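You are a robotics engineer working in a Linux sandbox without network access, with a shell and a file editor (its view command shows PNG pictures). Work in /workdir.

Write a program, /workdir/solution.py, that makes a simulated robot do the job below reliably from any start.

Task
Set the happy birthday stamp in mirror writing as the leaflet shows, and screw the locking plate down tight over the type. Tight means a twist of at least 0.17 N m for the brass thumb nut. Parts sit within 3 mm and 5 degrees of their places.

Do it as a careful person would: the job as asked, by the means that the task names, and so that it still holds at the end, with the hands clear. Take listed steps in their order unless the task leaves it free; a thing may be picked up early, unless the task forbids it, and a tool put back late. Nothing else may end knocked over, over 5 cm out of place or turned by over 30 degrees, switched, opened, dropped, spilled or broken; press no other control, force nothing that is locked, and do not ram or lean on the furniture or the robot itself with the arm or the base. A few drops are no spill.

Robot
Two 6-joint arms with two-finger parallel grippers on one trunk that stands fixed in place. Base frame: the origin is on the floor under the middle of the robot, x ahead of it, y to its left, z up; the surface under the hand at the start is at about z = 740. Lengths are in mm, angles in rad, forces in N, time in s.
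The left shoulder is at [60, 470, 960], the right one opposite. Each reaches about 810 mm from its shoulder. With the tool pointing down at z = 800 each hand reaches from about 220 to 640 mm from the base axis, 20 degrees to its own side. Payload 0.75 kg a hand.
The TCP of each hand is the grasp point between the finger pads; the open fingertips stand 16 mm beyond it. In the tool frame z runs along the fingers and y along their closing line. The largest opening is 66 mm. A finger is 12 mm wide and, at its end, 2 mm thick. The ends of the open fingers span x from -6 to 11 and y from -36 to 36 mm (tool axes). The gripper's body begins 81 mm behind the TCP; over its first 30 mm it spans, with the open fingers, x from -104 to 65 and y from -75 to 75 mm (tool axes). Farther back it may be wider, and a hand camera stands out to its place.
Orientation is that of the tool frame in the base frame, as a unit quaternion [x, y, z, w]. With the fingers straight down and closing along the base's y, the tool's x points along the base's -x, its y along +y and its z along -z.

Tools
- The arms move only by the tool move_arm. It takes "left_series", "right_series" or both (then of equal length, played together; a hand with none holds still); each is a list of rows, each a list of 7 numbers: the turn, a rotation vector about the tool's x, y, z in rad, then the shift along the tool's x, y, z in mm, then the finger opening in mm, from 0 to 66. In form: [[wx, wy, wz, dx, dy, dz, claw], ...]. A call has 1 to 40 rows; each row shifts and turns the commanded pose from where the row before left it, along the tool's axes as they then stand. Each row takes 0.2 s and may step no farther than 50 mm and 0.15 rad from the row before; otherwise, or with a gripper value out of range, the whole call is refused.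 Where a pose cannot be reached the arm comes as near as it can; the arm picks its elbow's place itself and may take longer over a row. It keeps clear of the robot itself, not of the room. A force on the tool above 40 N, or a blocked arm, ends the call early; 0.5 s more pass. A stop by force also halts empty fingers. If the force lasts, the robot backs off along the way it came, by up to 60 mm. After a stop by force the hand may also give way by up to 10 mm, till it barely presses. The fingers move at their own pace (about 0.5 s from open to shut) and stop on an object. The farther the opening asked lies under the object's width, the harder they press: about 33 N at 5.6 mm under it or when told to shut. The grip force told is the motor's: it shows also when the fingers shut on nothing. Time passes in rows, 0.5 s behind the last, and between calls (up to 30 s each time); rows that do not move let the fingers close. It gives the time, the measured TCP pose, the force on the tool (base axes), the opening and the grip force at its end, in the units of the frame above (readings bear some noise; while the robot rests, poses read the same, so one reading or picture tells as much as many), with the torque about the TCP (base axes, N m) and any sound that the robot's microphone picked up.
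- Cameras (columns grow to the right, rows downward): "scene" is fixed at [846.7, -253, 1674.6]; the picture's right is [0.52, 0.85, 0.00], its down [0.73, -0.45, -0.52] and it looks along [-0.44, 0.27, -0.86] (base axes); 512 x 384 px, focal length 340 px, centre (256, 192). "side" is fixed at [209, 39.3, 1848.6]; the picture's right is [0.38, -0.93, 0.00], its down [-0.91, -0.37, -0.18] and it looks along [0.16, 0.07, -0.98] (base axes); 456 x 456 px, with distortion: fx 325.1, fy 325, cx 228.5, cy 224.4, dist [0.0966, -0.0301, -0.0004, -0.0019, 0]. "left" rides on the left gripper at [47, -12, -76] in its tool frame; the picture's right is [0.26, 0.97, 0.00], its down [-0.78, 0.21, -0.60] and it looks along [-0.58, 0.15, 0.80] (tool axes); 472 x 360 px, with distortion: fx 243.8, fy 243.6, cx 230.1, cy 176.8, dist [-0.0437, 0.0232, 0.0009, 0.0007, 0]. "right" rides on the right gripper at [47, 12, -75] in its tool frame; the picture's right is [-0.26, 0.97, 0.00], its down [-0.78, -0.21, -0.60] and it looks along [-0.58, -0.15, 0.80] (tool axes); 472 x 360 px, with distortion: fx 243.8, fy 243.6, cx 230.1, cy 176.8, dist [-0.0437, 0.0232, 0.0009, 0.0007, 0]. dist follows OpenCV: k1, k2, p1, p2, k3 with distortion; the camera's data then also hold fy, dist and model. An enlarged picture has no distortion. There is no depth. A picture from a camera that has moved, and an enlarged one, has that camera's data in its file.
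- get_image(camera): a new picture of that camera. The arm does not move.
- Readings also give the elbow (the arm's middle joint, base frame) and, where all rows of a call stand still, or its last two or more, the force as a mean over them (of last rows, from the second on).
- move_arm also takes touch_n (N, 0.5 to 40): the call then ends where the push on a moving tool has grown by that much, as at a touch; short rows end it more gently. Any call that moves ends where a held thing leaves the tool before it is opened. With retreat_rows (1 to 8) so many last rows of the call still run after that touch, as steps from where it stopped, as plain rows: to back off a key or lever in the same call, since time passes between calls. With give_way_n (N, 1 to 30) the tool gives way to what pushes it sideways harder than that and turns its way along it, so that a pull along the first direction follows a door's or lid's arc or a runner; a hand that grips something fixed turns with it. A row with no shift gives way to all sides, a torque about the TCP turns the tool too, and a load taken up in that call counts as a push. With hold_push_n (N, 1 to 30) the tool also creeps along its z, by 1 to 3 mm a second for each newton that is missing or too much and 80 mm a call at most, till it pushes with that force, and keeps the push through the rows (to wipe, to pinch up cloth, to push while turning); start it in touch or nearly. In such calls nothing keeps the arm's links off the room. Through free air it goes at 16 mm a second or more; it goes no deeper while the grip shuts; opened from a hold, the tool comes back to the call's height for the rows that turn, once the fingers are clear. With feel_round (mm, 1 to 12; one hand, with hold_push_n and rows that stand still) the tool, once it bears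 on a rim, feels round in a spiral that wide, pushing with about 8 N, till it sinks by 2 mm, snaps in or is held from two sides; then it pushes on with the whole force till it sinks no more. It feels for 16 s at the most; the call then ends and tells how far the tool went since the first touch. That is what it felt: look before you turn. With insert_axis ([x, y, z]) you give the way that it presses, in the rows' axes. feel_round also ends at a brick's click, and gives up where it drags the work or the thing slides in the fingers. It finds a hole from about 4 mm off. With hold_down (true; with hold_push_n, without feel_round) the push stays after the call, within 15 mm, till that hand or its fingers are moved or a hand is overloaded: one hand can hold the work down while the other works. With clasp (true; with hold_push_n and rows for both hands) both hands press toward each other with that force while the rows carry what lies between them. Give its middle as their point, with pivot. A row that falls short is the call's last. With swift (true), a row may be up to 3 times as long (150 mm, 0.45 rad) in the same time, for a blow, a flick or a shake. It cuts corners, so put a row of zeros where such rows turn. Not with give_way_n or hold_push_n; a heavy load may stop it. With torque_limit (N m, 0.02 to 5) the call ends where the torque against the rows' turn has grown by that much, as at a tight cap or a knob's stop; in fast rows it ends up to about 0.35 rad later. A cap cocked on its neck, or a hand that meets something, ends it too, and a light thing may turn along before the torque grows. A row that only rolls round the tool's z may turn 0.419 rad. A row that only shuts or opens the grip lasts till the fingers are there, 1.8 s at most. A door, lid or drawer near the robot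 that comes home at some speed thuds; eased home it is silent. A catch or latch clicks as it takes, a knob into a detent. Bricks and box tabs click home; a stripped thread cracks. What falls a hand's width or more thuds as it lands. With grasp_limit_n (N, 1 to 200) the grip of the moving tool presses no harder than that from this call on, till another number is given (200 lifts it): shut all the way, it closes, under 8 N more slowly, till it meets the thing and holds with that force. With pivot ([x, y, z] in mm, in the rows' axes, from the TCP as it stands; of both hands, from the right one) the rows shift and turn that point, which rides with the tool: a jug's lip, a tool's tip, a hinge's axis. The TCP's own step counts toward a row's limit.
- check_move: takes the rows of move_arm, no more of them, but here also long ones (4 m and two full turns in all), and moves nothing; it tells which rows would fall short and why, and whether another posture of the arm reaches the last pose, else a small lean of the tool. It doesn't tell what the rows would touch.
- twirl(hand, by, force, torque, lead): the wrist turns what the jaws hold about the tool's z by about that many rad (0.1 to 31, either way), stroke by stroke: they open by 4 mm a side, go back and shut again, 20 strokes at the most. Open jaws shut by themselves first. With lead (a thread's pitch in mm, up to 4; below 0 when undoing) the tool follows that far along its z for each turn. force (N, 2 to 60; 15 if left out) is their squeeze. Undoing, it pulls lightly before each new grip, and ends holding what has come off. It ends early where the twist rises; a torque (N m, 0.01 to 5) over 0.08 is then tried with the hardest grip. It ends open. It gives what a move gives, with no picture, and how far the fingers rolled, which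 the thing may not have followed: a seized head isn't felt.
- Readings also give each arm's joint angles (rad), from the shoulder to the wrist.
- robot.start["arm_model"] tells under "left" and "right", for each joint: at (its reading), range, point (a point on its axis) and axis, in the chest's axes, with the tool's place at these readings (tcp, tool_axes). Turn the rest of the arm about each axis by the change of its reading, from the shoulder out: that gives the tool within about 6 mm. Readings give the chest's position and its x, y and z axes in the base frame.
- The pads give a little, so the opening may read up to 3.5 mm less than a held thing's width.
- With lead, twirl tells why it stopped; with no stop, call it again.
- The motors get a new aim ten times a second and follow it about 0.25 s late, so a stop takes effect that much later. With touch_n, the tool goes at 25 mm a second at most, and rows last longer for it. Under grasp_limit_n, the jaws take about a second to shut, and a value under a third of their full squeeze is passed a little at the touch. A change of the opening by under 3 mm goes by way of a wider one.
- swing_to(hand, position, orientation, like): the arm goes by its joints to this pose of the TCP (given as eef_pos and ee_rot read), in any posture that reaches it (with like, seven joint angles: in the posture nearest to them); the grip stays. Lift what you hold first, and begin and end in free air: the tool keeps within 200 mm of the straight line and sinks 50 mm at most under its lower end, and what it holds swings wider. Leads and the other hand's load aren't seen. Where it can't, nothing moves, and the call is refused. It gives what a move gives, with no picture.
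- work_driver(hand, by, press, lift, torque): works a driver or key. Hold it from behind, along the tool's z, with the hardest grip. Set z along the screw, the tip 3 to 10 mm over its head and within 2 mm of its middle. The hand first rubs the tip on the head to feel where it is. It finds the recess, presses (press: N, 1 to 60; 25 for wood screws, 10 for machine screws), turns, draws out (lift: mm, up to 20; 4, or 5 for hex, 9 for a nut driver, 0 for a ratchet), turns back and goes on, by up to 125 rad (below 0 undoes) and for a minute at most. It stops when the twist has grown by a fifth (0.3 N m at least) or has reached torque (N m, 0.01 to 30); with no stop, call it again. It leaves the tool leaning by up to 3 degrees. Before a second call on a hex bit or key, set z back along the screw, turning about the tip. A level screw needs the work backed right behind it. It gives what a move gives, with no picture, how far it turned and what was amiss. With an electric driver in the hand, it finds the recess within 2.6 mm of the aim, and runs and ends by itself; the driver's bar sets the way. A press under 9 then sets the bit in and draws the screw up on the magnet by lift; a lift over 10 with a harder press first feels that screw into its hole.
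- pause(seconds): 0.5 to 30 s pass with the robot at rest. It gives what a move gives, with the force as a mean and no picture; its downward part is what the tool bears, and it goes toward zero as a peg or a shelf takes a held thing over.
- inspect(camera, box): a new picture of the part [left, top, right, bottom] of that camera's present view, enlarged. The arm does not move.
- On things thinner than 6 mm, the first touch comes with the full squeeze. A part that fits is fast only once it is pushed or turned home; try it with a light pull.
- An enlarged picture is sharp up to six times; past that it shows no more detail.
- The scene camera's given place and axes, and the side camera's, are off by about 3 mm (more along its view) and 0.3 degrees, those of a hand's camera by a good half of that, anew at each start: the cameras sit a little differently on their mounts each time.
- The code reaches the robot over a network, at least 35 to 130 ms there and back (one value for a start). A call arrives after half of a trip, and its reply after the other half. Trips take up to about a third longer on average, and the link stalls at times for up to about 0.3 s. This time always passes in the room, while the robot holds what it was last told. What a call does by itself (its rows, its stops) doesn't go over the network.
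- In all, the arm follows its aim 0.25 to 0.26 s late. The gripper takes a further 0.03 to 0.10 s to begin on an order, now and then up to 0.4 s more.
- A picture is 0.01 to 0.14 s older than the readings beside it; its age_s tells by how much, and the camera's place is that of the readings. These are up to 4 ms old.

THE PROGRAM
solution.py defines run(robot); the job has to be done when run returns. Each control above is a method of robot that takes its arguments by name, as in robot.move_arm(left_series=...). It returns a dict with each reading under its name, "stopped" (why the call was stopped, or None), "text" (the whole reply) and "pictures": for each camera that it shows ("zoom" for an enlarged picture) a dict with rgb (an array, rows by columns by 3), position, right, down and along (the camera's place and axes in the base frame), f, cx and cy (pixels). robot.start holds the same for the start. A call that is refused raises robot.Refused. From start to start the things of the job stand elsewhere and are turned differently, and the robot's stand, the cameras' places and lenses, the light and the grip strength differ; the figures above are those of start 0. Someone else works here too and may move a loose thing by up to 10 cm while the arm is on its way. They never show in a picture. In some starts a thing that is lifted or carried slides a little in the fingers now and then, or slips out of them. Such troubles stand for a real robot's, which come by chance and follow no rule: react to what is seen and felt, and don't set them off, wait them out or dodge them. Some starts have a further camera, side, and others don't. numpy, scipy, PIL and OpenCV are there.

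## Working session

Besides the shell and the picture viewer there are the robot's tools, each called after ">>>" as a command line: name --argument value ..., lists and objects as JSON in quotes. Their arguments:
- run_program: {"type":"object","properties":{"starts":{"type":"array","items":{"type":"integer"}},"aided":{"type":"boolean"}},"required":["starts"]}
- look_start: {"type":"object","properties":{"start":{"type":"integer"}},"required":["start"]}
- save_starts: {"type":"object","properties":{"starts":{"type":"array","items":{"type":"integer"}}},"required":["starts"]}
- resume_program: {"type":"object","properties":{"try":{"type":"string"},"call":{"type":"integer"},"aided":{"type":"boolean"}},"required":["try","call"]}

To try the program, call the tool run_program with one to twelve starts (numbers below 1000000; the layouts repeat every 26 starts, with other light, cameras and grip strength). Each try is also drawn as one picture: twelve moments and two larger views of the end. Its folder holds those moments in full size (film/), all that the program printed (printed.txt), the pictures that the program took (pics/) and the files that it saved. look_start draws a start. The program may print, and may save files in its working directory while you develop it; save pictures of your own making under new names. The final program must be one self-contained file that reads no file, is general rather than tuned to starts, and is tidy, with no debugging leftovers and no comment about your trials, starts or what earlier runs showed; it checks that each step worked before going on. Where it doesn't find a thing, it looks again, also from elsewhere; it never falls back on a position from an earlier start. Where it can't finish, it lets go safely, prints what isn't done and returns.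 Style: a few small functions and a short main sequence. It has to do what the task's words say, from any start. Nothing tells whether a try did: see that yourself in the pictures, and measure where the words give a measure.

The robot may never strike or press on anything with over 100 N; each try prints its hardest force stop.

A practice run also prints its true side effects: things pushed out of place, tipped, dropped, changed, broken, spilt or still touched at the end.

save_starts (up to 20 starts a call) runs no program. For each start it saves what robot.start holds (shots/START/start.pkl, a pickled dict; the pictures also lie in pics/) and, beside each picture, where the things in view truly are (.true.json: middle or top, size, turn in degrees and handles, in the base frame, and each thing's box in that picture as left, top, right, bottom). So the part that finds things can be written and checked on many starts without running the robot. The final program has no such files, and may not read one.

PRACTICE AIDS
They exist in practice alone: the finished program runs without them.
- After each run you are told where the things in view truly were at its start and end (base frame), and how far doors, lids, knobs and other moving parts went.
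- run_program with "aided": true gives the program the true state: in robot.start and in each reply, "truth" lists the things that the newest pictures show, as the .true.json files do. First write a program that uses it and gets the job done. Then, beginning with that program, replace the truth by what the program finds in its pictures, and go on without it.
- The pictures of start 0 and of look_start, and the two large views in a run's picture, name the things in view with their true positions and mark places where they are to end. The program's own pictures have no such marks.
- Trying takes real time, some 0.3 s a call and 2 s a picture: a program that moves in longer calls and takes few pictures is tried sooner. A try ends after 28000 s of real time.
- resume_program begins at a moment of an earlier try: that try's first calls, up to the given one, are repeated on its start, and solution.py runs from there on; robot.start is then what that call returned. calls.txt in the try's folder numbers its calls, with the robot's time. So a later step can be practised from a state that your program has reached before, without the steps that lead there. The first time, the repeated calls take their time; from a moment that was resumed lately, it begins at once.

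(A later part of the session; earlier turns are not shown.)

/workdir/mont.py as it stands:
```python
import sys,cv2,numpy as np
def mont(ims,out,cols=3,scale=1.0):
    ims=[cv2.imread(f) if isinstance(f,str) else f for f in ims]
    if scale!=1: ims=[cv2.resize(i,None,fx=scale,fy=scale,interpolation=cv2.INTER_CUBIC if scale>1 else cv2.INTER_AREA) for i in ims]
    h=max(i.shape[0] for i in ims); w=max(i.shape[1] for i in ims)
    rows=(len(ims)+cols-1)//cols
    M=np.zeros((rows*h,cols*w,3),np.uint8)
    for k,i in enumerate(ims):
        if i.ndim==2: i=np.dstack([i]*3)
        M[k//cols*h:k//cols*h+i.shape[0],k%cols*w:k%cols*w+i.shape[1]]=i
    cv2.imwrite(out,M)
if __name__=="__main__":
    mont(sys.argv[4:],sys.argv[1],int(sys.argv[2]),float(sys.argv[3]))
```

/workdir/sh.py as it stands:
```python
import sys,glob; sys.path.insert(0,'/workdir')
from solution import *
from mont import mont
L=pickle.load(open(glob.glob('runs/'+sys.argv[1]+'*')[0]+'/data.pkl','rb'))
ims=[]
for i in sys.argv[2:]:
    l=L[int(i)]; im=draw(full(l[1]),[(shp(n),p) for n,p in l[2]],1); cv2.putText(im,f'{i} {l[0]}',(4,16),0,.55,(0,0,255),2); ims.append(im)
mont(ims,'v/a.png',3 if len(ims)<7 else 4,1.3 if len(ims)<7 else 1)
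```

>>> run_program --starts '[0,1,15,19]'

```text
start 0: the program ran to its end; ended at 780 s after 436 calls; force stops 0; side effects: none; picture: runs/029_start0/film.png
truly, at the start (base frame, mm): greeting stamp holder middle [410.0, -15.0, 768.0], turned -90.0 degrees; leaf type middle [345.0, 86.0, 766.0], turned -137.0 degrees; flower type middle [418.0, 324.0, 766.0], turned 56.0 degrees; letter h type middle [508.0, 321.0, 766.0], turned 2.0 degrees; letter a type middle [450.0, 377.0, 757.0], turned 92.0 degrees; letter p type middle [286.0, -76.0, 766.0], turned 42.0 degrees; letter p type middle [339.0, -137.0, 766.0], turned 25.0 degrees; letter y type middle [323.0, -293.0, 766.0], turned -84.0 degrees; flower type middle [400.0, 162.0, 766.0], turned 42.0 degrees; leaf type middle [628.0, 224.0, 755.0], turned -82.0 degrees; letter b type middle [504.0, -262.0, 766.0], turned 144.0 degrees; letter i type middle [481.0, -119.0, 766.0], turned -117.0 degrees; letter r type middle [250.0, 247.0, 757.0], turned 103.0 degrees; letter t type middle [497.0, 137.0, 766.0], turned 172.0 degrees; letter h type middle [281.0, -127.0, 766.0], turned 63.0 degrees; letter d type middle [284.0, 67.0, 766.0], turned 171.0 degrees
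truly, at the end (base frame, mm): greeting stamp holder middle [426.0, -2.0, 768.0], turned -87.0 degrees; leaf type middle [313.0, 3.0, 766.0], turned 94.0 degrees; flower type middle [418.0, 324.0, 766.0], turned 56.0 degrees; letter h type middle [508.0, 321.0, 766.0], turned 2.0 degrees; letter a type middle [450.0, 377.0, 757.0], turned 92.0 degrees; letter p type middle [286.0, -76.0, 766.0], turned 42.0 degrees; letter p type middle [443.0, -1.0, 778.0], turned -87.0 degrees; letter y type middle [323.0, -293.0, 766.0], turned -84.0 degrees; flower type middle [447.0, -52.0, 778.0], turned -87.0 degrees; leaf type middle [628.0, 224.0, 755.0], turned -82.0 degrees; letter b type middle [504.0, -262.0, 766.0], turned 144.0 degrees; letter i type middle [482.0, -118.0, 766.0], turned -118.0 degrees; letter r type middle [250.0, 247.0, 757.0], turned 103.0 degrees; letter t type middle [497.0, 137.0, 766.0], turned 172.0 degrees; letter h type middle [445.0, -35.0, 778.0], turned 93.0 degrees; letter d type middle [284.0, 67.0, 766.0], turned 171.0 degrees
GAVEUP the leaf would not go into its place
cpu 165 t 779.8

start 1: the program ran to its end; ended at 932 s after 512 calls; force stops 0; side effects: none; picture: runs/029_start1/film.png
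truly, at the start (base frame, mm): greeting stamp holder middle [510.0, 35.0, 768.0], turned -90.0 degrees; leaf type middle [623.0, 234.0, 766.0], turned 100.0 degrees; flower type middle [640.0, 299.0, 766.0], turned -125.0 degrees; letter h type middle [581.0, 172.0, 766.0], turned -47.0 degrees; letter a type middle [520.0, 199.0, 766.0], turned 73.0 degrees; letter p type middle [422.0, 117.0, 766.0], turned 57.0 degrees; letter p type middle [356.0, 136.0, 757.0], turned -178.0 degrees; letter y type middle [421.0, 78.0, 766.0], turned -133.0 degrees; flower type middle [587.0, 275.0, 766.0], turned -27.0 degrees; leaf type middle [583.0, -27.0, 766.0], turned 102.0 degrees; letter b type middle [611.0, -349.0, 757.0], turned 178.0 degrees; letter i type middle [639.0, -238.0, 766.0], turned -131.0 degrees; letter r type middle [458.0, 436.0, 757.0], turned -43.0 degrees; letter t type middle [400.0, -232.0, 766.0], turned -40.0 degrees; letter h type middle [429.0, -114.0, 766.0], turned 119.0 degrees; letter d type middle [725.0, 298.0, 747.0], turned 38.0 degrees
truly, at the end (base frame, mm): greeting stamp holder middle [526.0, 41.0, 768.0], turned -88.0 degrees; leaf type middle [540.0, 110.0, 778.0], turned 92.0 degrees; flower type middle [541.0, 93.0, 778.0], turned 92.0 degrees; letter h type middle [544.0, 8.0, 778.0], turned 92.0 degrees; letter a type middle [543.0, 25.0, 778.0], turned -88.0 degrees; letter p type middle [542.0, 59.0, 778.0], turned -88.0 degrees; letter p type middle [543.0, 42.0, 778.0], turned -88.0 degrees; letter y type middle [541.0, 76.0, 778.0], turned -88.0 degrees; flower type middle [545.0, -9.0, 778.0], turned -88.0 degrees; leaf type middle [545.0, -26.0, 778.0], turned 92.0 degrees; letter b type middle [511.0, -18.0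, 778.0], turned -88.0 degrees; letter i type middle [511.0, -1.0, 778.0], turned -88.0 degrees; letter r type middle [510.0, 16.0, 778.0], turned -88.0 degrees; letter t type middle [510.0, 33.0, 778.0], turned -88.0 degrees; letter h type middle [509.0, 50.0, 778.0], turned 92.0 degrees; letter d type middle [508.0, 66.0, 778.0], turned -88.0 degrees
GAVEUP the plate is out of reach
cpu 180 t 932.1

start 15: the program ran to its end; ended at 636 s after 304 calls; force stops 0; side effects: none; picture: runs/029_start15/film.png
truly, at the start (base frame, mm): greeting stamp holder middle [482.0, 100.0, 768.0], turned 88.0 degrees; leaf type middle [380.0, 319.0, 766.0], turned 57.0 degrees; flower type middle [347.0, 197.0, 766.0], turned 89.0 degrees; letter h type middle [300.0, 71.0, 757.0], turned -144.0 degrees; letter a type middle [391.0, 204.0, 766.0], turned -114.0 degrees; letter p type middle [363.0, -74.0, 766.0], turned -115.0 degrees; letter p type middle [617.0, 354.0, 757.0], turned -73.0 degrees; letter y type middle [632.0, -197.0, 766.0], turned -125.0 degrees; flower type middle [365.0, 104.0, 766.0], turned -69.0 degrees; leaf type middle [532.0, 402.0, 757.0], turned 153.0 degrees; letter b type middle [615.0, -273.0, 766.0], turned -11.0 degrees; letter i type middle [430.0, -351.0, 766.0], turned 71.0 degrees; letter r type middle [403.0, 396.0, 757.0], turned 15.0 degrees; letter t type middle [304.0, -82.0, 757.0], turned -165.0 degrees; letter h type middle [571.0, -326.0, 766.0], turned -92.0 degrees; letter d type middle [558.0, 203.0, 766.0], turned 76.0 degrees
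truly, at the end (base frame, mm): greeting stamp holder middle [478.0, 103.0, 768.0], turned 89.0 degrees; leaf type middle [463.0, 171.0, 778.0], turned 89.0 degrees; flower type middle [462.0, 154.0, 778.0], turned 89.0 degrees; letter h type middle [462.0, 137.0, 778.0], turned 89.0 degrees; letter a type middle [462.0, 121.0, 778.0], turned 89.0 degrees; letter p type middle [461.0, 103.0, 778.0], turned 89.0 degrees; letter p type middle [386.0, 4.0, 756.0], turned -178.0 degrees; letter y type middle [632.0, -197.0, 766.0], turned -125.0 degrees; flower type middle [365.0, 104.0, 766.0], turned -69.0 degrees; leaf type middle [532.0, 402.0, 757.0], turned 153.0 degrees; letter b type middle [615.0, -273.0, 766.0], turned -11.0 degrees; letter i type middle [430.0, -351.0, 766.0], turned 71.0 degrees; letter r type middle [403.0, 396.0, 757.0], turned 15.0 degrees; letter t type middle [304.0, -82.0, 757.0], turned -165.0 degrees; letter h type middle [571.0, -326.0, 766.0], turned -92.0 degrees; letter d type middle [558.0, 203.0, 766.0], turned 76.0 degrees
GAVEUP no P is to be seen
cpu 232 t 635.8

start 19: the program ran to its end; ended at 1350 s after 690 calls; force stops 0; side effects: none; picture: runs/029_start19/film.png
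truly, at the start (base frame, mm): greeting stamp holder middle [460.0, 85.0, 768.0], turned -90.0 degrees; leaf type middle [557.0, 315.0, 766.0], turned -24.0 degrees; flower type middle [398.0, 128.0, 766.0], turned -160.0 degrees; letter h type middle [628.0, 382.0, 766.0], turned 133.0 degrees; letter a type middle [389.0, 418.0, 766.0], turned 166.0 degrees; letter p type middle [406.0, -143.0, 766.0], turned -40.0 degrees; letter p type middle [660.0, 452.0, 757.0], turned 0.0 degrees; letter y type middle [563.0, -147.0, 766.0], turned 76.0 degrees; flower type middle [297.0, 57.0, 757.0], turned -36.0 degrees; leaf type middle [562.0, 385.0, 766.0], turned -46.0 degrees; letter b type middle [526.0, 40.0, 766.0], turned 38.0 degrees; letter i type middle [608.0, -159.0, 766.0], turned 9.0 degrees; letter r type middle [534.0, 158.0, 766.0], turned -145.0 degrees; letter t type middle [479.0, -142.0, 766.0], turned -102.0 degrees; letter h type middle [611.0, -119.0, 766.0], turned 22.0 degrees; letter d type middle [524.0, 473.0, 757.0], turned -62.0 degrees
truly, at the end (base frame, mm): greeting stamp holder middle [446.0, 106.0, 768.0], turned -89.0 degrees; leaf type middle [462.0, 175.0, 778.0], turned -89.0 degrees; flower type middle [465.0, 56.0, 778.0], turned 91.0 degrees; letter h type middle [464.0, 73.0, 778.0], turned 92.0 degrees; letter a type middle [464.0, 90.0, 778.0], turned -89.0 degrees; letter p type middle [463.0, 124.0, 778.0], turned -89.0 degrees; letter p type middle [464.0, 107.0, 778.0], turned -89.0 degrees; letter y type middle [428.0, 166.0, 778.0], turned -89.0 degrees; flower type middle [462.0, 158.0, 778.0], turned 91.0 degrees; leaf type middle [465.0, 39.0, 778.0], turned -89.0 degrees; letter b type middle [431.0,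 46.0, 778.0], turned -89.0 degrees; letter i type middle [431.0, 64.0, 778.0], turned 91.0 degrees; letter r type middle [430.0, 81.0, 778.0], turned -89.0 degrees; letter t type middle [430.0, 97.0, 778.0], turned -89.0 degrees; letter h type middle [430.0, 114.0, 778.0], turned -89.0 degrees; letter d type middle [429.0, 131.0, 778.0], turned -88.0 degrees
GAVEUP the nut would not go into its place
cpu 244 t 1350.2
```

```bash
cd /workdir; cat > lg.sh <<'E'
#!/bin/sh
# compact log: lg.sh 029_start0
grep -v "settle\|CHECK" runs/$1/log.txt | sed -E 's/ +/ /g; s/np.float32//; s/(\.[0-9])[0-9]+/\1/g; s/\[ /[/g' | awk '
{ i=index($0,"] "); head=substr($0,1,i); rest=substr($0,i+2);
  if (rest ~ /^held/) { split(rest,a," "); pend=" held " a[2]; if (a[2]<0.5 || rest ~ /\[[^]]*[ \[]-?[2-9][0-9]*\.[0-9]/) pend=" " rest; if (ph!="") print ph; ph=head pend; next }
  if (rest ~ /^holder/) { split(rest,a," "); p=" h " a[2]; if (a[2]<0.4 || rest ~ /\[-?[3-9]\.|\[[^ ]* -?[3-9]\.|\[-?[1-9][0-9]\.|\[[^ ]* -?[1-9][0-9]\./) p=" " rest; if (ph=="") ph=head; ph=ph p; next }
  if (ph!="" && (rest ~ /^load/ || rest ~ /^nut/)) { print ph " " rest; ph=""; next }
  if (ph!="") { print ph; ph="" }
  print }' | cut -c1-170
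E
./lg.sh 029_start0 | head -75
```

```text
[4 t9 c8] fixed [0.7 407.8 -14.4] [0.8 536.8 -14.2] [0.8 440.0 -18.0] [0.8 637.9 30.2]
[16 t110 c34] cal [414.5 -16.4 749. 0. 0. -90.2] [0.5 0.2 0.4 0.4 0.3 0.3] 12
[40 t211 c83] survey 20 plate[544, -16, 759] Y[284, -336, 761] A[709, -249, 755] B[507, -265, 762] Y[326, -292, 768] P[343, -137, 764] P[292, -76, 761] H[286, -127, 758] 
[40 t211 c83] plan P [343. -137. 764.] right 0.5 True tilt 10.4 333
[41 t223 c86] hover 0.6 [-0.4 -0.8 2.4 -0.1 0.8 -0.2 ]
[41 t228 c90] held 0.6
[42 t233 c92] held 0.6 h 0.7 load [-0.6 -0.5 44.9 -0.3 -0.2 0.2]
[43 t235 c94] held 0.6 h 0.7 load [-0.2 -0.0 9.8 0.2 -0.0 0.3]
[44 t240 c96] held 0.5 h 0.6 load [-0.5 0.2 -0.0 0.5 -0.3 -0.0]
[46 t243 c99] SET P 0.5 [0.7 0.3 0.4 -0.1 -0.2 0.2] 0.8 P
[46 t243 c99] plan A [709. -249. 755.] right 18.8 False tilt 50.6 186
[47 t249 c101] hover 0.5 [-3.3 0.9 -1.5 -0.1 -0.2 0.1]
[47 t254 c105] held 0.5
[48 t262 c107] held 0.5
[48 t264 c108] put [2.0 0.6 -0.0 -0.1 -0.3 0.4 ]
[49 t268 c112] hover 0.6 [3.0 0.0 -1.5 -0.0 2.2 2.0]
[49 t268 c112] plan A [315. 3. 763.] right 1.4 True tilt 2.2 221
[50 t272 c114] hover 0.5 [2.4 -0.9 3.1 -0.1 -2.3 -0.1 ]
[50 t278 c119] held 0.6
[51 t286 c121] held 0.5 h 0.7 load [3.9 -2.0 45.1 -0.1 -0.3 0.0]
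[52 t288 c123] held 0.5 h 0.6 load [1.6 -0.4 7.9 -0.0 -0.0 -0.4]
[53 t293 c125] held 0.5 h 0.6 load [-0.1 0.3 -0.2 0.0 0.0 -0.1]
[55 t296 c128] SET A 0.5 [0.3 0.6 -1.3 -0.1 0.0 0.5] 0.8 A
[55 t296 c128] plan H [286. -127. 758.] right 1.4 True tilt 0.8 220
[56 t302 c130] hover 0.5 [-1.3 2.2 9.1 -1.0 -0.2 -0.6]
[56 t308 c135] held 0.6
[57 t311 c137] held 0.5 h 0.8 load [-2.2 0.2 42.9 0.3 0.0 0.7 ]
[58 t313 c139] held 0.5 h 0.7 load [-2.4 0.6 7.5 0.2 -0.2 -0.1]
[59 t318 c141] held 0.5 h 0.7 load [0.7 -0.2 -0.4 -0.5 -0.3 0.1 ]
[61 t321 c144] SET H 0.5 [0.2 0.2 1.1 0.1 -0.8 -0.0] 0.8 H
[61 t321 c144] plan flower [406. 161. 764.] left 9.4 False tilt 0.4 219
[62 t330 c147] hover 0.5 [0.0 -0.8 1.1 -0.1 -0.5 -1.4]
[62 t337 c152] held 0.5
[63 t340 c154] held 0.4 [-0.0 0.0 -0.0 0.2 0.1 0.1] 13.9
[63 t343 c155] put [-1.7 -0.8 0.0 -0.0 0.1 -0.1]
[64 t347 c159] hover 0.5 [-2.5 -0.8 0.7 0.2 -0.7 -0.1 ]
[64 t347 c159] plan flower [314. -1. 766.] right 1.4 True tilt 0.8 343
[65 t358 c162] hover 0.5 [0.8 1.4 1.1 -0.1 1.1 -0.4]
[65 t364 c166] held 0.0 [1.3 -0.5 1.9 0.1 -1.3 -0.0] 13.9
[66 t368 c168] held 0.2 [-0.4 -0.3 -1.6 0.2 -1.5 -0.2] 13.9 h 0.7 load [3.0 -1.2 43.5 -0.0 -0.1 0.3]
[67 t371 c170] held 0.2 [-0.1 -0.1 0.0 0.3 -0.1 -0.0] 13.9 h 0.6 load [2.3 -0.4 9.1 0.0 0.0 0.2]
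[68 t376 c172] held 0.3 [-0.6 -0.3 0.0 0.2 -0.0 -0.0] 13.8 h 0.7 load [1.9 0.9 1.5 0.1 0.1 -0.5]
[69 t380 c175] held 0.3 [-0.1 -0.5 -0.0 -0.1 -0.7 -0.1] 13.8 h 0.6 load [0.1 0.8 8.0 0.2 -0.1 0.5]
[70 t384 c177] held 0.2 [-0.0 -0.5 0.0 -0.0 -0.3 -0.1 ] 13.8 h 0.7 load [-1.7 1.5 7.4 0.7 0.4 0.1 ]
[71 t388 c180] held 0.2 [-0.1 -0.4 -0.0 -0. -0.1 -0.1] 13.8 h 0.6 load [0.4 1.1 10.7 0.4 0.3 0.6]
[72 t393 c182] held 0.5 [-0.4 -0.5 -1.7 0.2 -3.4 -0.1] 13.8 h 0.6 load [1.1 0.3 -0.2 0.3 -3.3 -1.1]
[74 t396 c185] SET flower 0.5 [-0.7 0.7 1.8 -0.0 0.4 -0.4] 0.4 flower
[74 t396 c185] plan leaf [350. 84. 765.] right 3.4 True tilt 20.2 202
[75 t400 c187] hover 0.5 [-0.7 1.8 -0.1 0.5 0.7 -1.3]
[75 t406 c192] held 0.5
[76 t409 c194] held 0.5 h 0.7 load [-1.6 2.2 41.8 0.0 -1.3 0.1]
[77 t412 c196] held 0.5 holder 0.5 [-3.2 -0.5 -1.9 0.1 0.1 0.0] load [-5.3 0.9 10.0 0.3 0.0 0.1]
[78 t414 c198] held 0.6 h 0.4 load [-2.4 0.3 7.0 0.2 -0.0 -0.8 ]
[79 t418 c200] held 0.5 h 0.4 load [4.5 -0.3 3.1 -0.8 -0.9 0.1]
[80 t421 c203] held 0.5 h 0.4 load [-0.8 -0.9 9.6 -0.3 0.1 0.3]
[81 t426 c205] held 0.6 h 0.4 load [1.5 -2.6 9.4 -0.4 -0.9 -0.0]
[82 t427 c207] held 0.6 h 0.4 load [0.8 -2.8 9.9 -0.5 -0.6 0.0]
[83 t432 c209] held 0.6 h 0.4 load [3.2 -1.6 9.0 -0.3 -0.5 0.1]
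[84 t433 c211] held 0.6 h 0.4 load [1.8 0.5 8.5 -0.2 -0.3 -0.0]
[85 t438 c213] held 0.6 h 0.5 load [2.5 -0.8 7.5 -0.4 0.0 -0.6]
[86 t441 c216] held 0.6 h 0.4 load [-1.9 0.9 8.1 -0.1 0.3 0.1]
[87 t445 c218] held 0.5 holder 0.2 [7.4 7.1 -9.4 0.1 0.1 -0.1] load [5.4 -4.1 7.4 -0.9 -1.1 0.1]
[88 t449 c221] held 0.6
[88 t452 c222] put [0.9 0.7 0.7 -0.3 -0.0 0.3]
[89 t457 c226] hover 0.5 [-0.8 1.0 2.0 0.0 0.7 -0.4]
[89 t457 c226] plan leaf [316. -1. 767.] right 1.4 True tilt 0.7 343
[90 t464 c228] hover 0.5 [3.7 -1.2 0.9 0.5 -0.0 0.1]
[90 t469 c233] held 0.4 [-0.4 -0.2 -2.2 0.0 0.0 -0.2] 13.8
[91 t477 c235] held 0.5 holder 0.6 [8.0 3.7 2.1 -0.2 -0.3 0.0] load [-4.6 -5.1 38.6 0.3 -1.0 0.2]
[92 t479 c237] held 0.5 h 0.6 load [1.6 -1.4 8.5 0.2 -0.1 0.5]
[93 t483 c239] held 0.5 h 0.5 load [0.6 1.4 4.1 0.8 0.1 0.3]
[94 t486 c242] held 0.5 h 0.5 load [-1.1 0.0 8.6 0.2 -0.2 0.1]
[95 t491 c244] held 0.5 h 0.5 load [-1.8 4.4 3.6 0.8 0.1 -0.8 ]
[96 t494 c247] held 0.5 h 0.6 load [1.9 -1.7 7.2 -0.2 -0.3 -0.0]
[97 t498 c249] held 0.5 h 0.5 load [1.2 2.4 4.4 0.7 0.0 -0.2]
```

```bash
cd /workdir && sed -i "s#glob.glob('runs/'+sys.argv\[1\]+'\*')\[0\]#'runs/'+sys.argv[1]#" sh.py && python sh.py 029_start0 65 73 77 78 84 94; ./lg.sh 029_start0 | sed -n '76,200p' | grep -v "^.*held 0.[56] h 0.[4567] load.* [789]\.[0-9] " | head -40
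```

```text
[99 t506 c254] held 0.5 h 0.5 load [-1.2 4.9 3.4 0.7 0.7 -0.5 ]
[101 t514 c259] held 0.5 h 0.5 load [-4.0 1.4 3.5 0.4 0.2 0.2]
[102 t517 c262] held 0.5 h 0.6 load [0.7 -1.5 6.9 0.1 -0.2 0.0]
[103 t521 c264] held 0.5 h 0.5 load [0.8 2.6 3.5 0.8 0.2 0. ]
[105 t529 c269] held 0.5 holder 0.3 [1.3 0.8 1.5 0.1 0.0 0.4 ] load [-1.9 2.9 2. 0.5 0.6 0.0]
[106 t534 c272] held 0.4 [0.1 -0.0 -0.1 0.0 -0.2 0.0] 13.8
[106 t536 c273] put [-0.6 -1.7 -1.6 0.1 -0.2 0.4]
[107 t540 c277] hover 0.5 [-0.1 -1.6 0.6 -0.1 0.7 1.3 ]
[107 t540 c277] plan leaf [315. -0. 765.] right 1.4 True tilt 0.7 221
[108 t547 c279] hover 0.5 [-0.5 -0. 0.5 0.0 -1.3 0.2]
[108 t554 c285] held 0.0 [0.8 0.2 -0.8 -0.3 0.1 -0.3] 13.7
[109 t557 c287] held 0.6 holder 0.6 [-4.4 1.7 -2.4 0.1 -0.2 0.2] load [7.2 -2.6 42.0 -0.3 -0.1 -0.0]
[111 t564 c291] held 0.6 h 0.5 load [-3.5 2.4 6.8 0.8 0.3 -0.4]
[112 t567 c294] held 0.6 h 0.4 load [-0.4 -1.6 6.9 -0.0 0.1 0.3]
[113 t571 c296] held 0.6 h 0.4 load [-1.7 1.1 6.0 0.6 0.2 -0.5]
[114 t574 c299] held 0.6 h 0.5 load [-0.9 -1.1 6.3 -0.1 0.0 0.3]
[115 t579 c301] held 0.6 h 0.4 load [-2.0 4.4 6.5 0.8 0.1 0.2]
[116 t582 c304] held 0.6 h 0.5 load [-0.1 -0.4 6.8 0.2 0.2 0.0]
[117 t586 c306] held 0.6 h 0.4 load [-2.2 2.0 6.4 0.6 0.2 1.2]
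[118 t590 c309] held 0.6 h 0.5 load [-0.6 -0.5 6.3 0.0 0.1 -0.4]
[119 t594 c311] held 0.6 h 0.4 load [-1.1 2.5 5.8 0.4 0.1 0.2]
[120 t597 c314] held 0.6 h 0.5 load [0.0 1.5 11.1 0.3 0.0 0.1]
[121 t602 c316] held 0.6 h 0.5 load [-2.2 2.5 5.6 0.4 0.4 0.8]
[122 t605 c319] held 0.6 h 0.5 load [-1.4 2.2 10.8 0.3 0.2 0.1]
[123 t609 c321] held 0.6 h 0.5 load [-1.2 2.3 5.5 0.3 -0.0 -0.4]
[124 t613 c324] held 0.0 [0.2 0. 0.0 -0.0 -0.4 0.0] 13.7
[124 t616 c325] put [-3.0 -1.0 -0.0 0.4 0.3 0.0]
[125 t620 c329] hover 0.5 [-3.2 -0.2 2.1 -0.4 -0.7 -0.0]
[125 t620 c329] plan leaf [317. 3. 767.] right 1.4 True tilt 0.8 343
[126 t627 c331] hover 0.5 [1.3 -0.5 -0.8 0.4 0.9 0.8]
[126 t634 c336] held 0.6
[127 t637 c338] held 0.5 h 0.6 load [0.4 0.4 36.4 -0.3 -0.4 0.4]
[128 t639 c340] held 0.5 h 0.6 load [0.6 0.0 5.3 -0.2 0.0 0.3]
[129 t643 c342] held 0.5 h 0.6 load [-1.7 1.9 5.4 0.3 0.2 -0.2]
[130 t646 c345] held 0.5 h 0.5 load [0.9 0.3 5.6 0.3 0.0 0.2]
[131 t651 c347] held 0.5 h 0.5 load [0.3 1.9 5.2 0.5 0.4 0.1]
[132 t654 c350] held 0.5 h 0.5 load [-0.2 1.3 5.5 0.1 0.0 -0.2]
[133 t658 c352] held 0.5 h 0.5 load [-1.2 1.9 5.3 0.3 0.2 -0.0]
[135 t666 c357] held 0.5 h 0.5 load [-1.2 1.9 5.1 0.2 -0.2 0.2 ]
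[136 t669 c360] held 0.5 h 0.5 load [-1.5 1.4 10.6 0.6 0.5 0.3]
```

View /workdir/v/a.png

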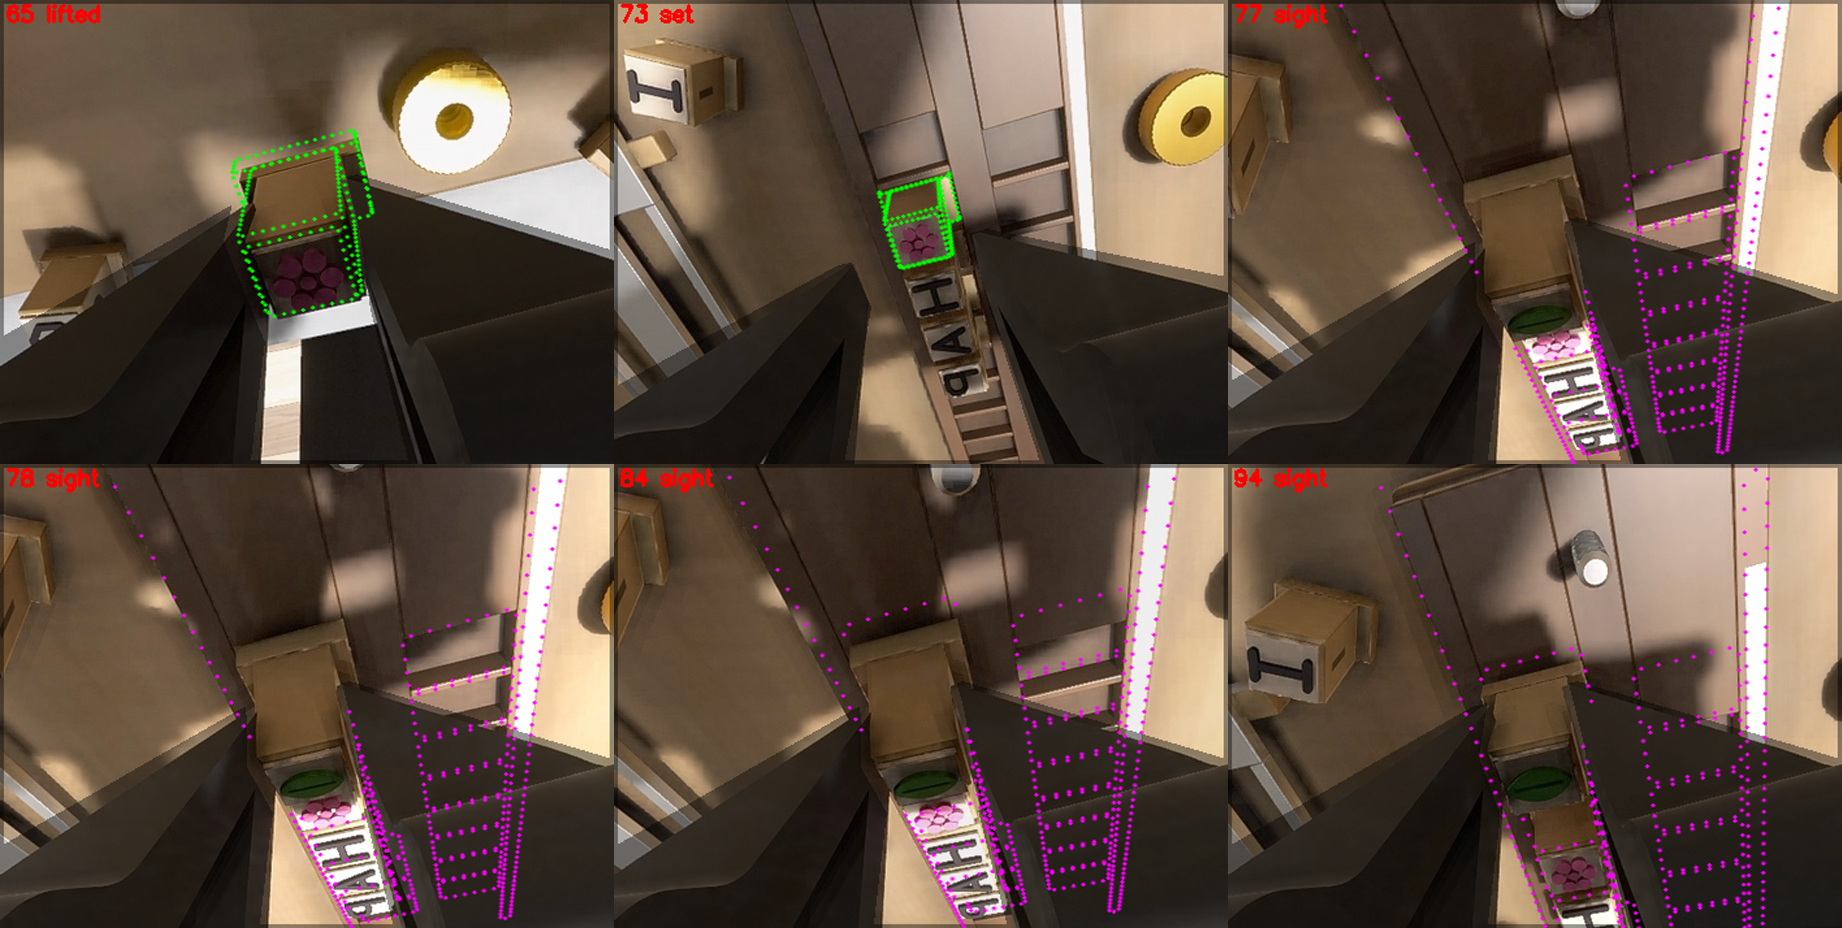

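```bash
cd /workdir && ./lg.sh 029_start1 | tail -5; echo; ./lg.sh 029_start15 | sed -n '3,200p' | grep -v "held 0.[567] h 0.[5678] load" | tail -42; echo;  ./lg.sh 029_start19 | sed -n '/plan plate/,$p' | head -60
```

```text
[180 t916 c504] held 0.6 h 0.6 load [-0.8 -0.2 7.3 0.0 0.0 -0.1]
[181 t920 c506] held 0.5 h 0.6 load [0.4 0.2 0.0 0.1 -0.7 0.2]
[183 t924 c509] SET Y 0.7 [-0.0 -0.6 -0.0 -0.1 0.5 0.2] 0.7 Y
[183 t924 c509] plan plate [646. 36. 759.] right inf True tilt 55.0 0
[183 t924 c509] GAVEUP the plate is out of reach

[42 t210 c95] GONE 0.2
[42 t210 c95] plan P [364. -74. 764.] left 6.2 True tilt 10.5 210
[42 t216 c96] resync [2.7 12.2 -29.8 -2.9 11.1 5.3]
[43 t216 c98] hover 0.6 [0.1 -1.2 0.8 -0.5 -0.0 0.8]
[43 t223 c104] held 0.6
[48 t241 c113] SET P 0.6 [-0.6 -1.0 1.4 0.6 0.8 1.2] 0.8 P
[48 t241 c113] plan A [392. 205. 765.] left 1.4 True tilt 0.2 343
[49 t243 c115] hover 0.6 [3.2 -1.9 0.0 -0.1 -0.1 -0.1]
[49 t250 c121] held 0.5
[54 t266 c130] SET A 0.6 [0.0 0.3 -0.3 0.0 0.0 0.1] 0.7 A
[54 t266 c130] plan H [301. 69. 758.] left 1.4 True tilt 0.3 220
[55 t272 c132] hover 0.5 [0.0 2.5 -0.8 0.4 -0.9 0. ]
[55 t277 c137] held 0.4 [0.4 0.3 -2.1 -0.0 -0.2 0.1] 13.8
[60 t293 c146] SET H 0.6 [1.2 -0.5 0.8 0.3 -0.1 -0.3] 0.8 H
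[60 t293 c146] plan flower [348. 197. 762.] left 1.4 True tilt 0.2 343
[61 t295 c148] hover 0.6 [0.2 1.8 3.5 -0.0 0.3 -0.5]
[61 t301 c153] held 0.4 [0.2 -0.3 -0.0 0.0 0.6 0.0] 13.9
[62 t303 c155] held 0.3 [0.4 0.1 0.3 0.0 0.0 0.0] 13.9 h 0.8 load [4.2 -1.1 42.9 0.3 0.0 0.2]
[63 t306 c157] held 0.3 [0.2 0.0 0.0 0.0 0.0 0.0] 13.9 h 0.6 load [1.7 0.3 9.7 0.1 -0.1 0.0]
[64 t310 c159] held 0.4 [0.1 -0.0 0.0 -0.1 -0.1 0.0] 13.9 h 0.6 load [-0.5 0.2 0.2 -0.2 -0.0 -0.0]
[66 t315 c162] SET flower 0.6 [-0.4 0.5 0.6 0.2 -0.0 0.2] 0.4 flower
[66 t315 c162] plan leaf [381. 319. 765.] left 1.4 True tilt 0.1 221
[67 t320 c164] hover 0.6 [-2.2 1.3 -0.1 -0. 0.1 -0.4]
[67 t327 c170] held 0.6
[72 t340 c179] SET leaf 0.6 [-0.4 -0.9 0.9 -0.1 -0.5 -0.1] 0.7 leaf
[72 t340 c179] plan None [379. -395. 750.] right 16.6 False tilt 57.9 133
[73 t350 c182] hover 0.5 [-1.9 0.7 4.8 0.2 0.5 0.0]
[82 t394 c201] resync [4.0 13.4 -23.3 -0.1 16.1 4.4]
[88 t422 c215] resync [1.1 14.8 -36.9 -1.7 23.5 2.7]
[92 t438 c224] resync [0.8 11.7 -22.0 0.4 10.1 -0.1]
[93 t439 c226] plan None [601. 288. 756.] left 21.3 False tilt 31.4 185
[94 t448 c228] hover 0.5 [-2.2 0.7 3.4 1.1 -0.7 0.2]
[94 t455 c233] held 0.5 [-0.2 0.9 -5.1 0.1 10.6 0.5] 13.9
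[95 t462 c235] held 0.5
[95 t463 c236] put [0.3 0.4 27.9 0.3 0.3 0.1]
[96 t468 c240] hover 0.0 [1.0 0.5 1.7 0.0 0.0 -0.4]
[97 t468 c240] plan None [690. -220. 748.] right 139.3 False tilt 39.9 255
[97 t484 c241] resync [9.4 -27.6 -101.0 -10.1 122.2 14.7]
[98 t491 c244] hover 0.1 [1.5 -0.1 3.3 -0.3 -0.6 1.4]
[113 t579 c277] resync [-2.7 -8.5 26.5 -1.3 -12.3 -1.4]
[120 t617 c293] resync [1.9 8.6 -24.1 -0.8 10.5 3.2]
[124 t627 c301] GAVEUP no P is to be seen

[156 t809 c426] plan plate [588. 104. 759.] left 7.6 True tilt 30.0 188
[157 t816 c428] hover 0.8 [-11.0 1.4 0.8 -0.6 0.7 0.3 ]
[157 t816 c428] plan plate [587. 93. 760.] left 7.6 True tilt 30.7 188
[158 t818 c430] hover 0.7 [-1.2 0.5 0.3 -0.2 -0.3 -0.1]
[158 t826 c436] held 0.7
[159 t828 c438] held 0.6 h 0.7 load [0.0 2.5 33.0 0.0 -0.4 -0.4 ]
[160 t830 c440] held 0.6 h 0.7 load [0.9 1.7 24.9 0.0 -0.2 -0.3]
[161 t834 c442] held 0.6 [0.0 -0.1 2.3 0.3 7.6 -0.2] 58.4 h 0.6 load [-0.3 -1.0 14.9 0.1 7.7 0.1]
[162 t839 c444] held 0.5 [-1.2 0.2 -2.2 -0.1 -10.0 0.4] 58.4 h 0.6 load [-3.1 -0.7 0.2 0.4 -2.6 0.5]
[164 t843 c447] SET plate 0.7 [-1.0 -0.8 2.1 0.2 0.3 0.0] 0 None
[164 t853 c450] h 0.5
[164 t856 c452] stud right 4.9 -0.2 178
[164 t862 c456] h 0.4
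[164 t862 c456] plan nut [576. -227. 744.] right 2.8 True tilt 0.8 110
[165 t865 c458] hover 0.6 [-3.4 -3.8 8.1 -0.6 1.2 -0.0]
[165 t871 c463] held 0.6
[166 t876 c464] resync [-1.0 15.7 -31.1 4.2 17.4 3.0]
[166 t876 c466] held 0.6 h 0.4 load [-3.3 0.1 19.9 0.2 0.1 -0.5]
[167 t878 c468] held 0.6 h 0.4 load [0.1 0.0 3.2 -0.0 0.1 0.0]
[168 t883 c470] held 0.5 holder 0.3 [1.9 -0.2 -0.1 0.0 0.1 -0.1 ] load [0.8 0.1 -8.7 -0.6 -0.5 0.2]
[169 t890 c473] h 0.4 nut 0.5 [111.6 -1.6 30.0 0.2 -0.0 -0. ] [-2.7 -0.8 13.2]
[170 t898 c475] stroke 2.7 23.6 0.0
[170 t902 c477] h 0.4 nut 0.5 [111.9 -1.5 28.9 -0.2 -0.2 -0. ] [-1.9 -2.5 11.8]
[171 t909 c479] stroke 2.7 23.4 0.0
[171 t913 c481] h 0.4 nut 0.4 [111.6 -1.6 27.7 -0.0 0.2 0. ] [-1.0 -4.8 11.1]
[172 t920 c483] stroke 2.7 23.6 0.0
[172 t925 c485] holder 0.3 [-1.5 -1.4 2.0 0.2 -0.0 -1.3] nut 0.4 [111.2 -1.8 24.1 1. 0.4 -0. ] [-2.2 -4.6 12.6]
[173 t939 c487] stroke 2.7 23.5 0.0
[173 t943 c489] holder 0.3 [-0.6 -1.6 -0.2 0.4 -0.0 -0.9 ] nut 0.5 [111.4 -2.1 24.1 -0.1 -0.3 -0. ] [-3.3 0.2 16.5]
[174 t957 c491] stroke 2.7 23.6 0.0
[174 t961 c493] holder 0.2 [-0.6 -0.3 1.3 0. 0.0 -1.4] nut 0.4 [110.3 -4.9 23.4 -0.3 -0.1 0. ] [1.3 -2.7 12.6]
[175 t971 c494] stroke 2.7 0.0 0.0
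[175 t974 c496] plan nut [528. 252. 742.] left 6.8 True tilt 9.3 122
[176 t982 c499] hover 0.6 [-1.4 5.2 6.5 0.9 -0.4 -0.0]
[176 t988 c504] held 0.4 [-0.4 -0.1 0.8 -0.0 -0.0 -0. ] 23.5
[177 t992 c506] held 0.6 [-0.1 -1.0 1.0 -2.9 0.6 0. ] 23.5 holder 0.1 [-10.3 -7.4 5.9 0.0 -0.0 1.6] load [0.5 -1.3 22.9 -2.8 0.4 0.1]
[179 t997 c508] locate holder 0.7 [442.1 111.1 750.0 -0.3 0.2 -88.1]
[179 t1032 c510] held 0.6 h 0.6 load [-1.1 -0.9 24.2 0.3 -0.1 0.3]
[180 t1034 c512] held 0.6 h 0.5 load [1.6 -1.0 0.2 -0.0 0.0 0.2]
[181 t1038 c514] held 0.6 h 0.4 load [1.8 -2.1 0.1 -0.7 0.4 0.3]
[182 t1042 c517] held 0.6 h 0.5 load [1.6 -0.6 1.9 -0.1 0.1 0.3]
[183 t1046 c519] held 0.6 h 0.5 load [1.0 -1.4 0.4 -0.7 0.3 0.5]
[184 t1050 c522] held 0.6 h 0.5 load [1.8 -3.5 5.1 -1.0 -0.1 -0.0]
[185 t1054 c524] held 0.6 h 0.4 load [0.9 -2.7 -0.0 -0.7 0.1 -0.3 ]
[186 t1058 c527] held 0.6 h 0.5 load [1.9 -0.9 4.0 -0.3 -0.1 0.2]
[187 t1062 c529] held 0.6 holder 0.5 [3.5 1.0 0.5 -0.2 0.0 -0.6] load [2.7 0.3 -0.5 -0.9 0.1 0.9]
[188 t1066 c532] held 0.6 h 0.5 load [1.6 -0.3 1.7 -0.4 -0.0 -0.3 ]
[189 t1070 c534] held 0.6 h 0.4 load [-0.3 -5.3 0.1 -1.0 -0.2 -0.9]
[190 t1074 c537] held 0.6 h 0.5 load [-0.1 -1.3 0.6 -0.5 -0.1 -0.0]
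[191 t1078 c539] held 0.5 h 0.5 load [0.0 -2.0 0.4 -0.7 -0.4 0.0]
[192 t1082 c542] held 0.6
[192 t1084 c543] put [1.1 0.5 -0.4 0.1 -0.0 0.2]
[193 t1088 c547] hover 0.6 [1.8 -0.2 -0.7 -1.8 -0.1 0. ]
[193 t1088 c547] plan nut [356. -1. 753.] right 6.6 True tilt 8.1 1
[194 t1098 c550] hover 0.6 [-0.2 -1.3 -1.9 2.3 -0.0 0.0]
[194 t1104 c554] held 0.6
[195 t1114 c557] held 0.5 h 0.6 load [2.1 -0.5 25.3 0.0 0.1 0.3]
[196 t1116 c559] held 0.5 h 0.5 load [-0.8 -0.9 2.6 0.1 0.1 0.3]
[197 t1120 c561] held 0.5 h 0.6 load [-1.5 0.7 0.3 0.5 -0.1 0.2]
[198 t1124 c564] held 0.6 h 0.6 load [-1.3 1.5 6.4 0.4 -0.0 0.3]
```

```bash
cd /workdir && python sh.py 029_start19 160 167 168 172 173 176; grep -n "c49[0-9]\]\|c48[0-9]\]" runs/029_start19/log.txt | cut -c1-200
```

```text
348:[171 t913 c481]   holder 0.41 [-2.02 -2.37  1.5  -0.23 -0.24 -0.29]
349:[172 t913 c481]   nut 0.44 [111.63  -1.62  27.73  -0.02   0.23   0.  ] [-1.02 -4.86 11.11]
350:[172 t920 c483]   stroke 2.75 23.60 0.05
351:[172 t925 c485]   holder 0.32 [-1.57 -1.47  2.03  0.29 -0.06 -1.35]
352:[173 t925 c485]   nut 0.49 [111.2   -1.81  24.11   1.     0.4   -0.  ] [-2.24 -4.67 12.64]
353:[173 t939 c487]   stroke 2.75 23.50 0.04
354:[173 t943 c489]   holder 0.38 [-0.67 -1.63 -0.2   0.43 -0.08 -0.9 ]
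355:[174 t943 c489]   nut 0.57 [111.46  -2.11  24.18  -0.16  -0.33  -0.  ] [-3.37  0.27 16.51]
356:[174 t957 c491]   stroke 2.75 23.60 0.04
357:[174 t961 c493]   holder 0.29 [-0.66 -0.35  1.38  0.    0.02 -1.45]
358:[175 t961 c493]   nut 0.45 [110.36  -4.97  23.42  -0.35  -0.12   0.  ] [ 1.35 -2.74 12.69]
359:[175 t971 c494]   stroke 2.75 0.00 0.04
360:[175 t974 c496] plan nut [528. 252. 742.] left 6.82 True tilt 9.38 122
361:[176 t982 c499]   hover 0.65 [-1.49  5.2   6.56  0.96 -0.44 -0.02]
```

View /workdir/v/a.png

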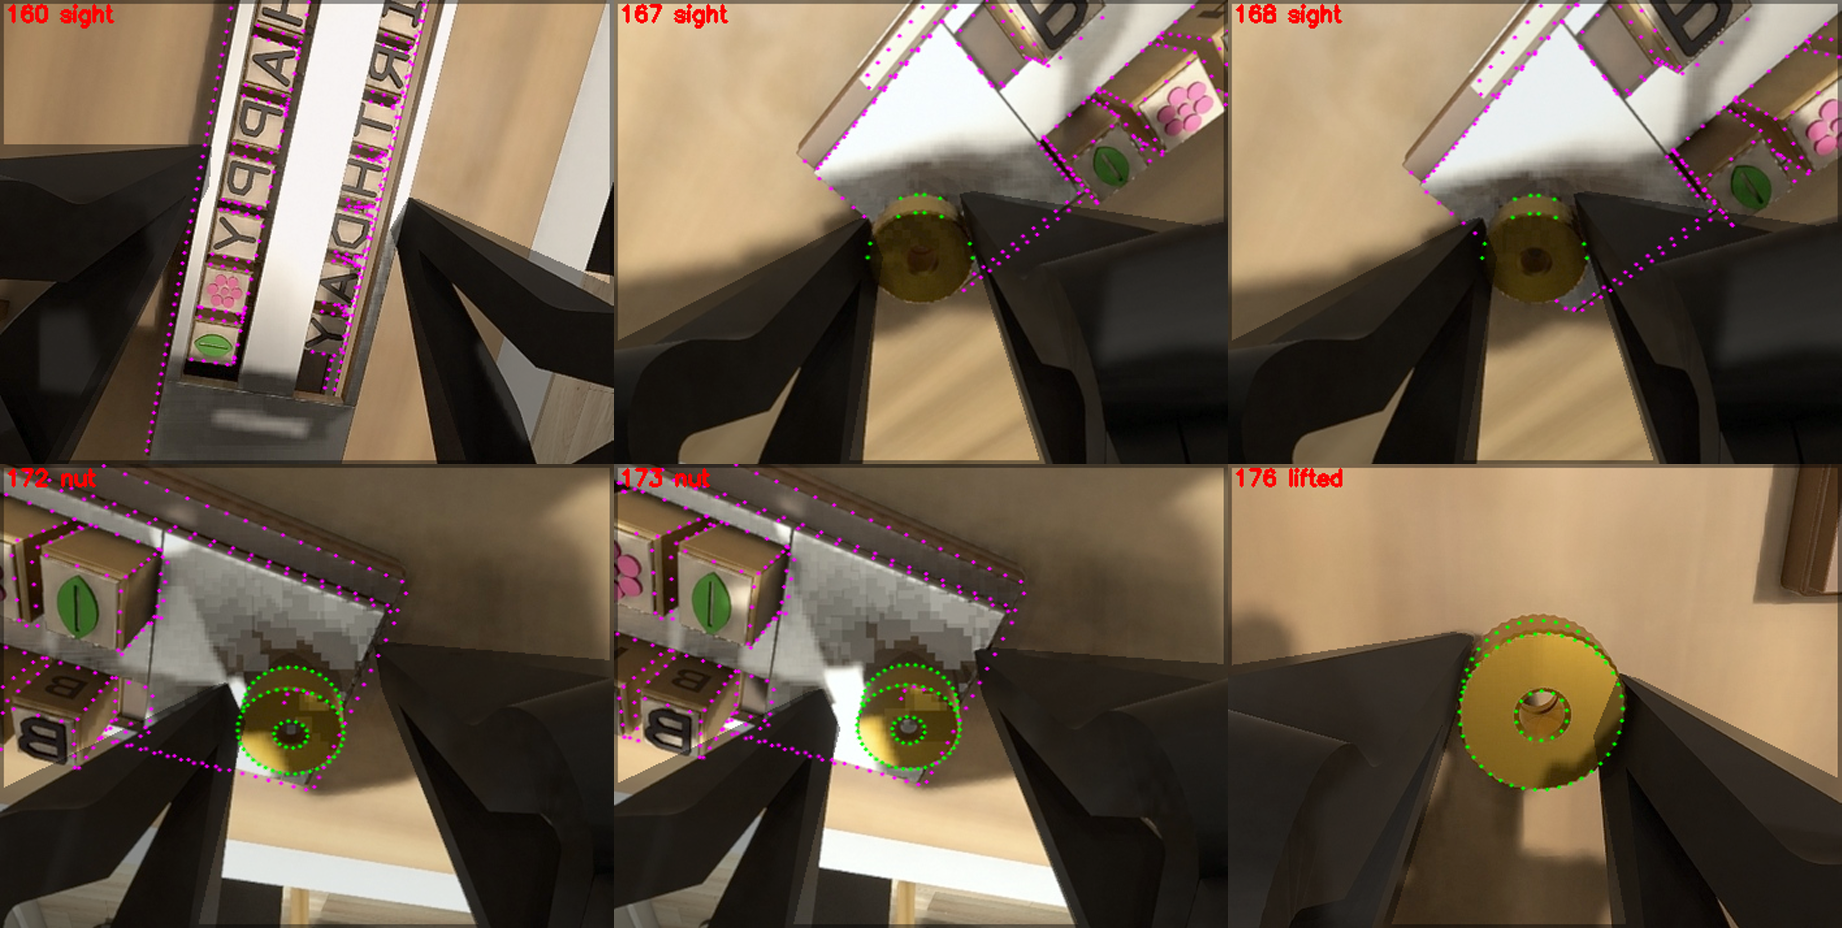

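```bash
cd /workdir && grep "survey" runs/029_start15/log.txt | sed 's/, /,/g'; sed -n '4,12p' runs/029_start15/log.txt | cut -c1-150; grep -n "c23[0-9]\]" runs/029_start15/log.txt | cut -c1-150; python sh.py 029_start15 40 41 72 93 94 95
```

```text
[40 t194 c85] survey 20 plate[586,-12,759] None[379,-395,750] I[431,-353,761] nut[497,-368,742] H[571,-327,766] B[617,-274,759] Y[633,-197,763] A[360,-248,760] P[364,-74,764] T[305,-83,759] R[405,394,758] leaf[381,319,765] leaf[533,399,757] P[619,350,754] D[559,200,765] A[392,205,765] flower[348,197,762] flower[365,103,763] H[301,69,758] nut[394,23,743]
[36 t183 c77] resync [  1.4  -13.5   27.7   -6.58 -15.07  -0.48]
[40 t194 c85] survey 20 plate[586, -12, 759] None[379, -395, 750] I[431, -353, 761] nut[497, -368, 742] H[571, -327, 766] B[617, -274, 759] Y[633, -19
[40 t194 c85] CHECKPOINT 85
[40 t194 c85] plan P [619. 350. 754.] left 0.34 True tilt 0.12 342
[41 t200 c87]   hover 0.62 [-0.12 -1.24  2.02 -0.54  0.63  0.06]
[41 t202 c88]   settle [-2.2  -0.85 -0.38]
[41 t206 c92]   held 0.54 [-0.43  0.01 -0.84  0.12  0.53  0.04] 13.90
[42 t209 c93] stopped stopped in row 12 (left hand): the held thing left the tool; the commanded pose is now the measured one
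[42 t210 c95]   GONE 0.20
100:[94 t452 c230]   settle [ 0.77 -0.65  1.93]
101:[94 t455 c233]   held 0.59 [-0.24  0.91 -5.12  0.17 10.67  0.54] 13.90
102:[95 t462 c235]   held 0.55 [ 0.01 -0.04 -0.03  0.2   0.05  0.27] 13.90
103:[95 t463 c236]   put [ 0.33  0.48 27.94  0.36  0.34  0.19]
```

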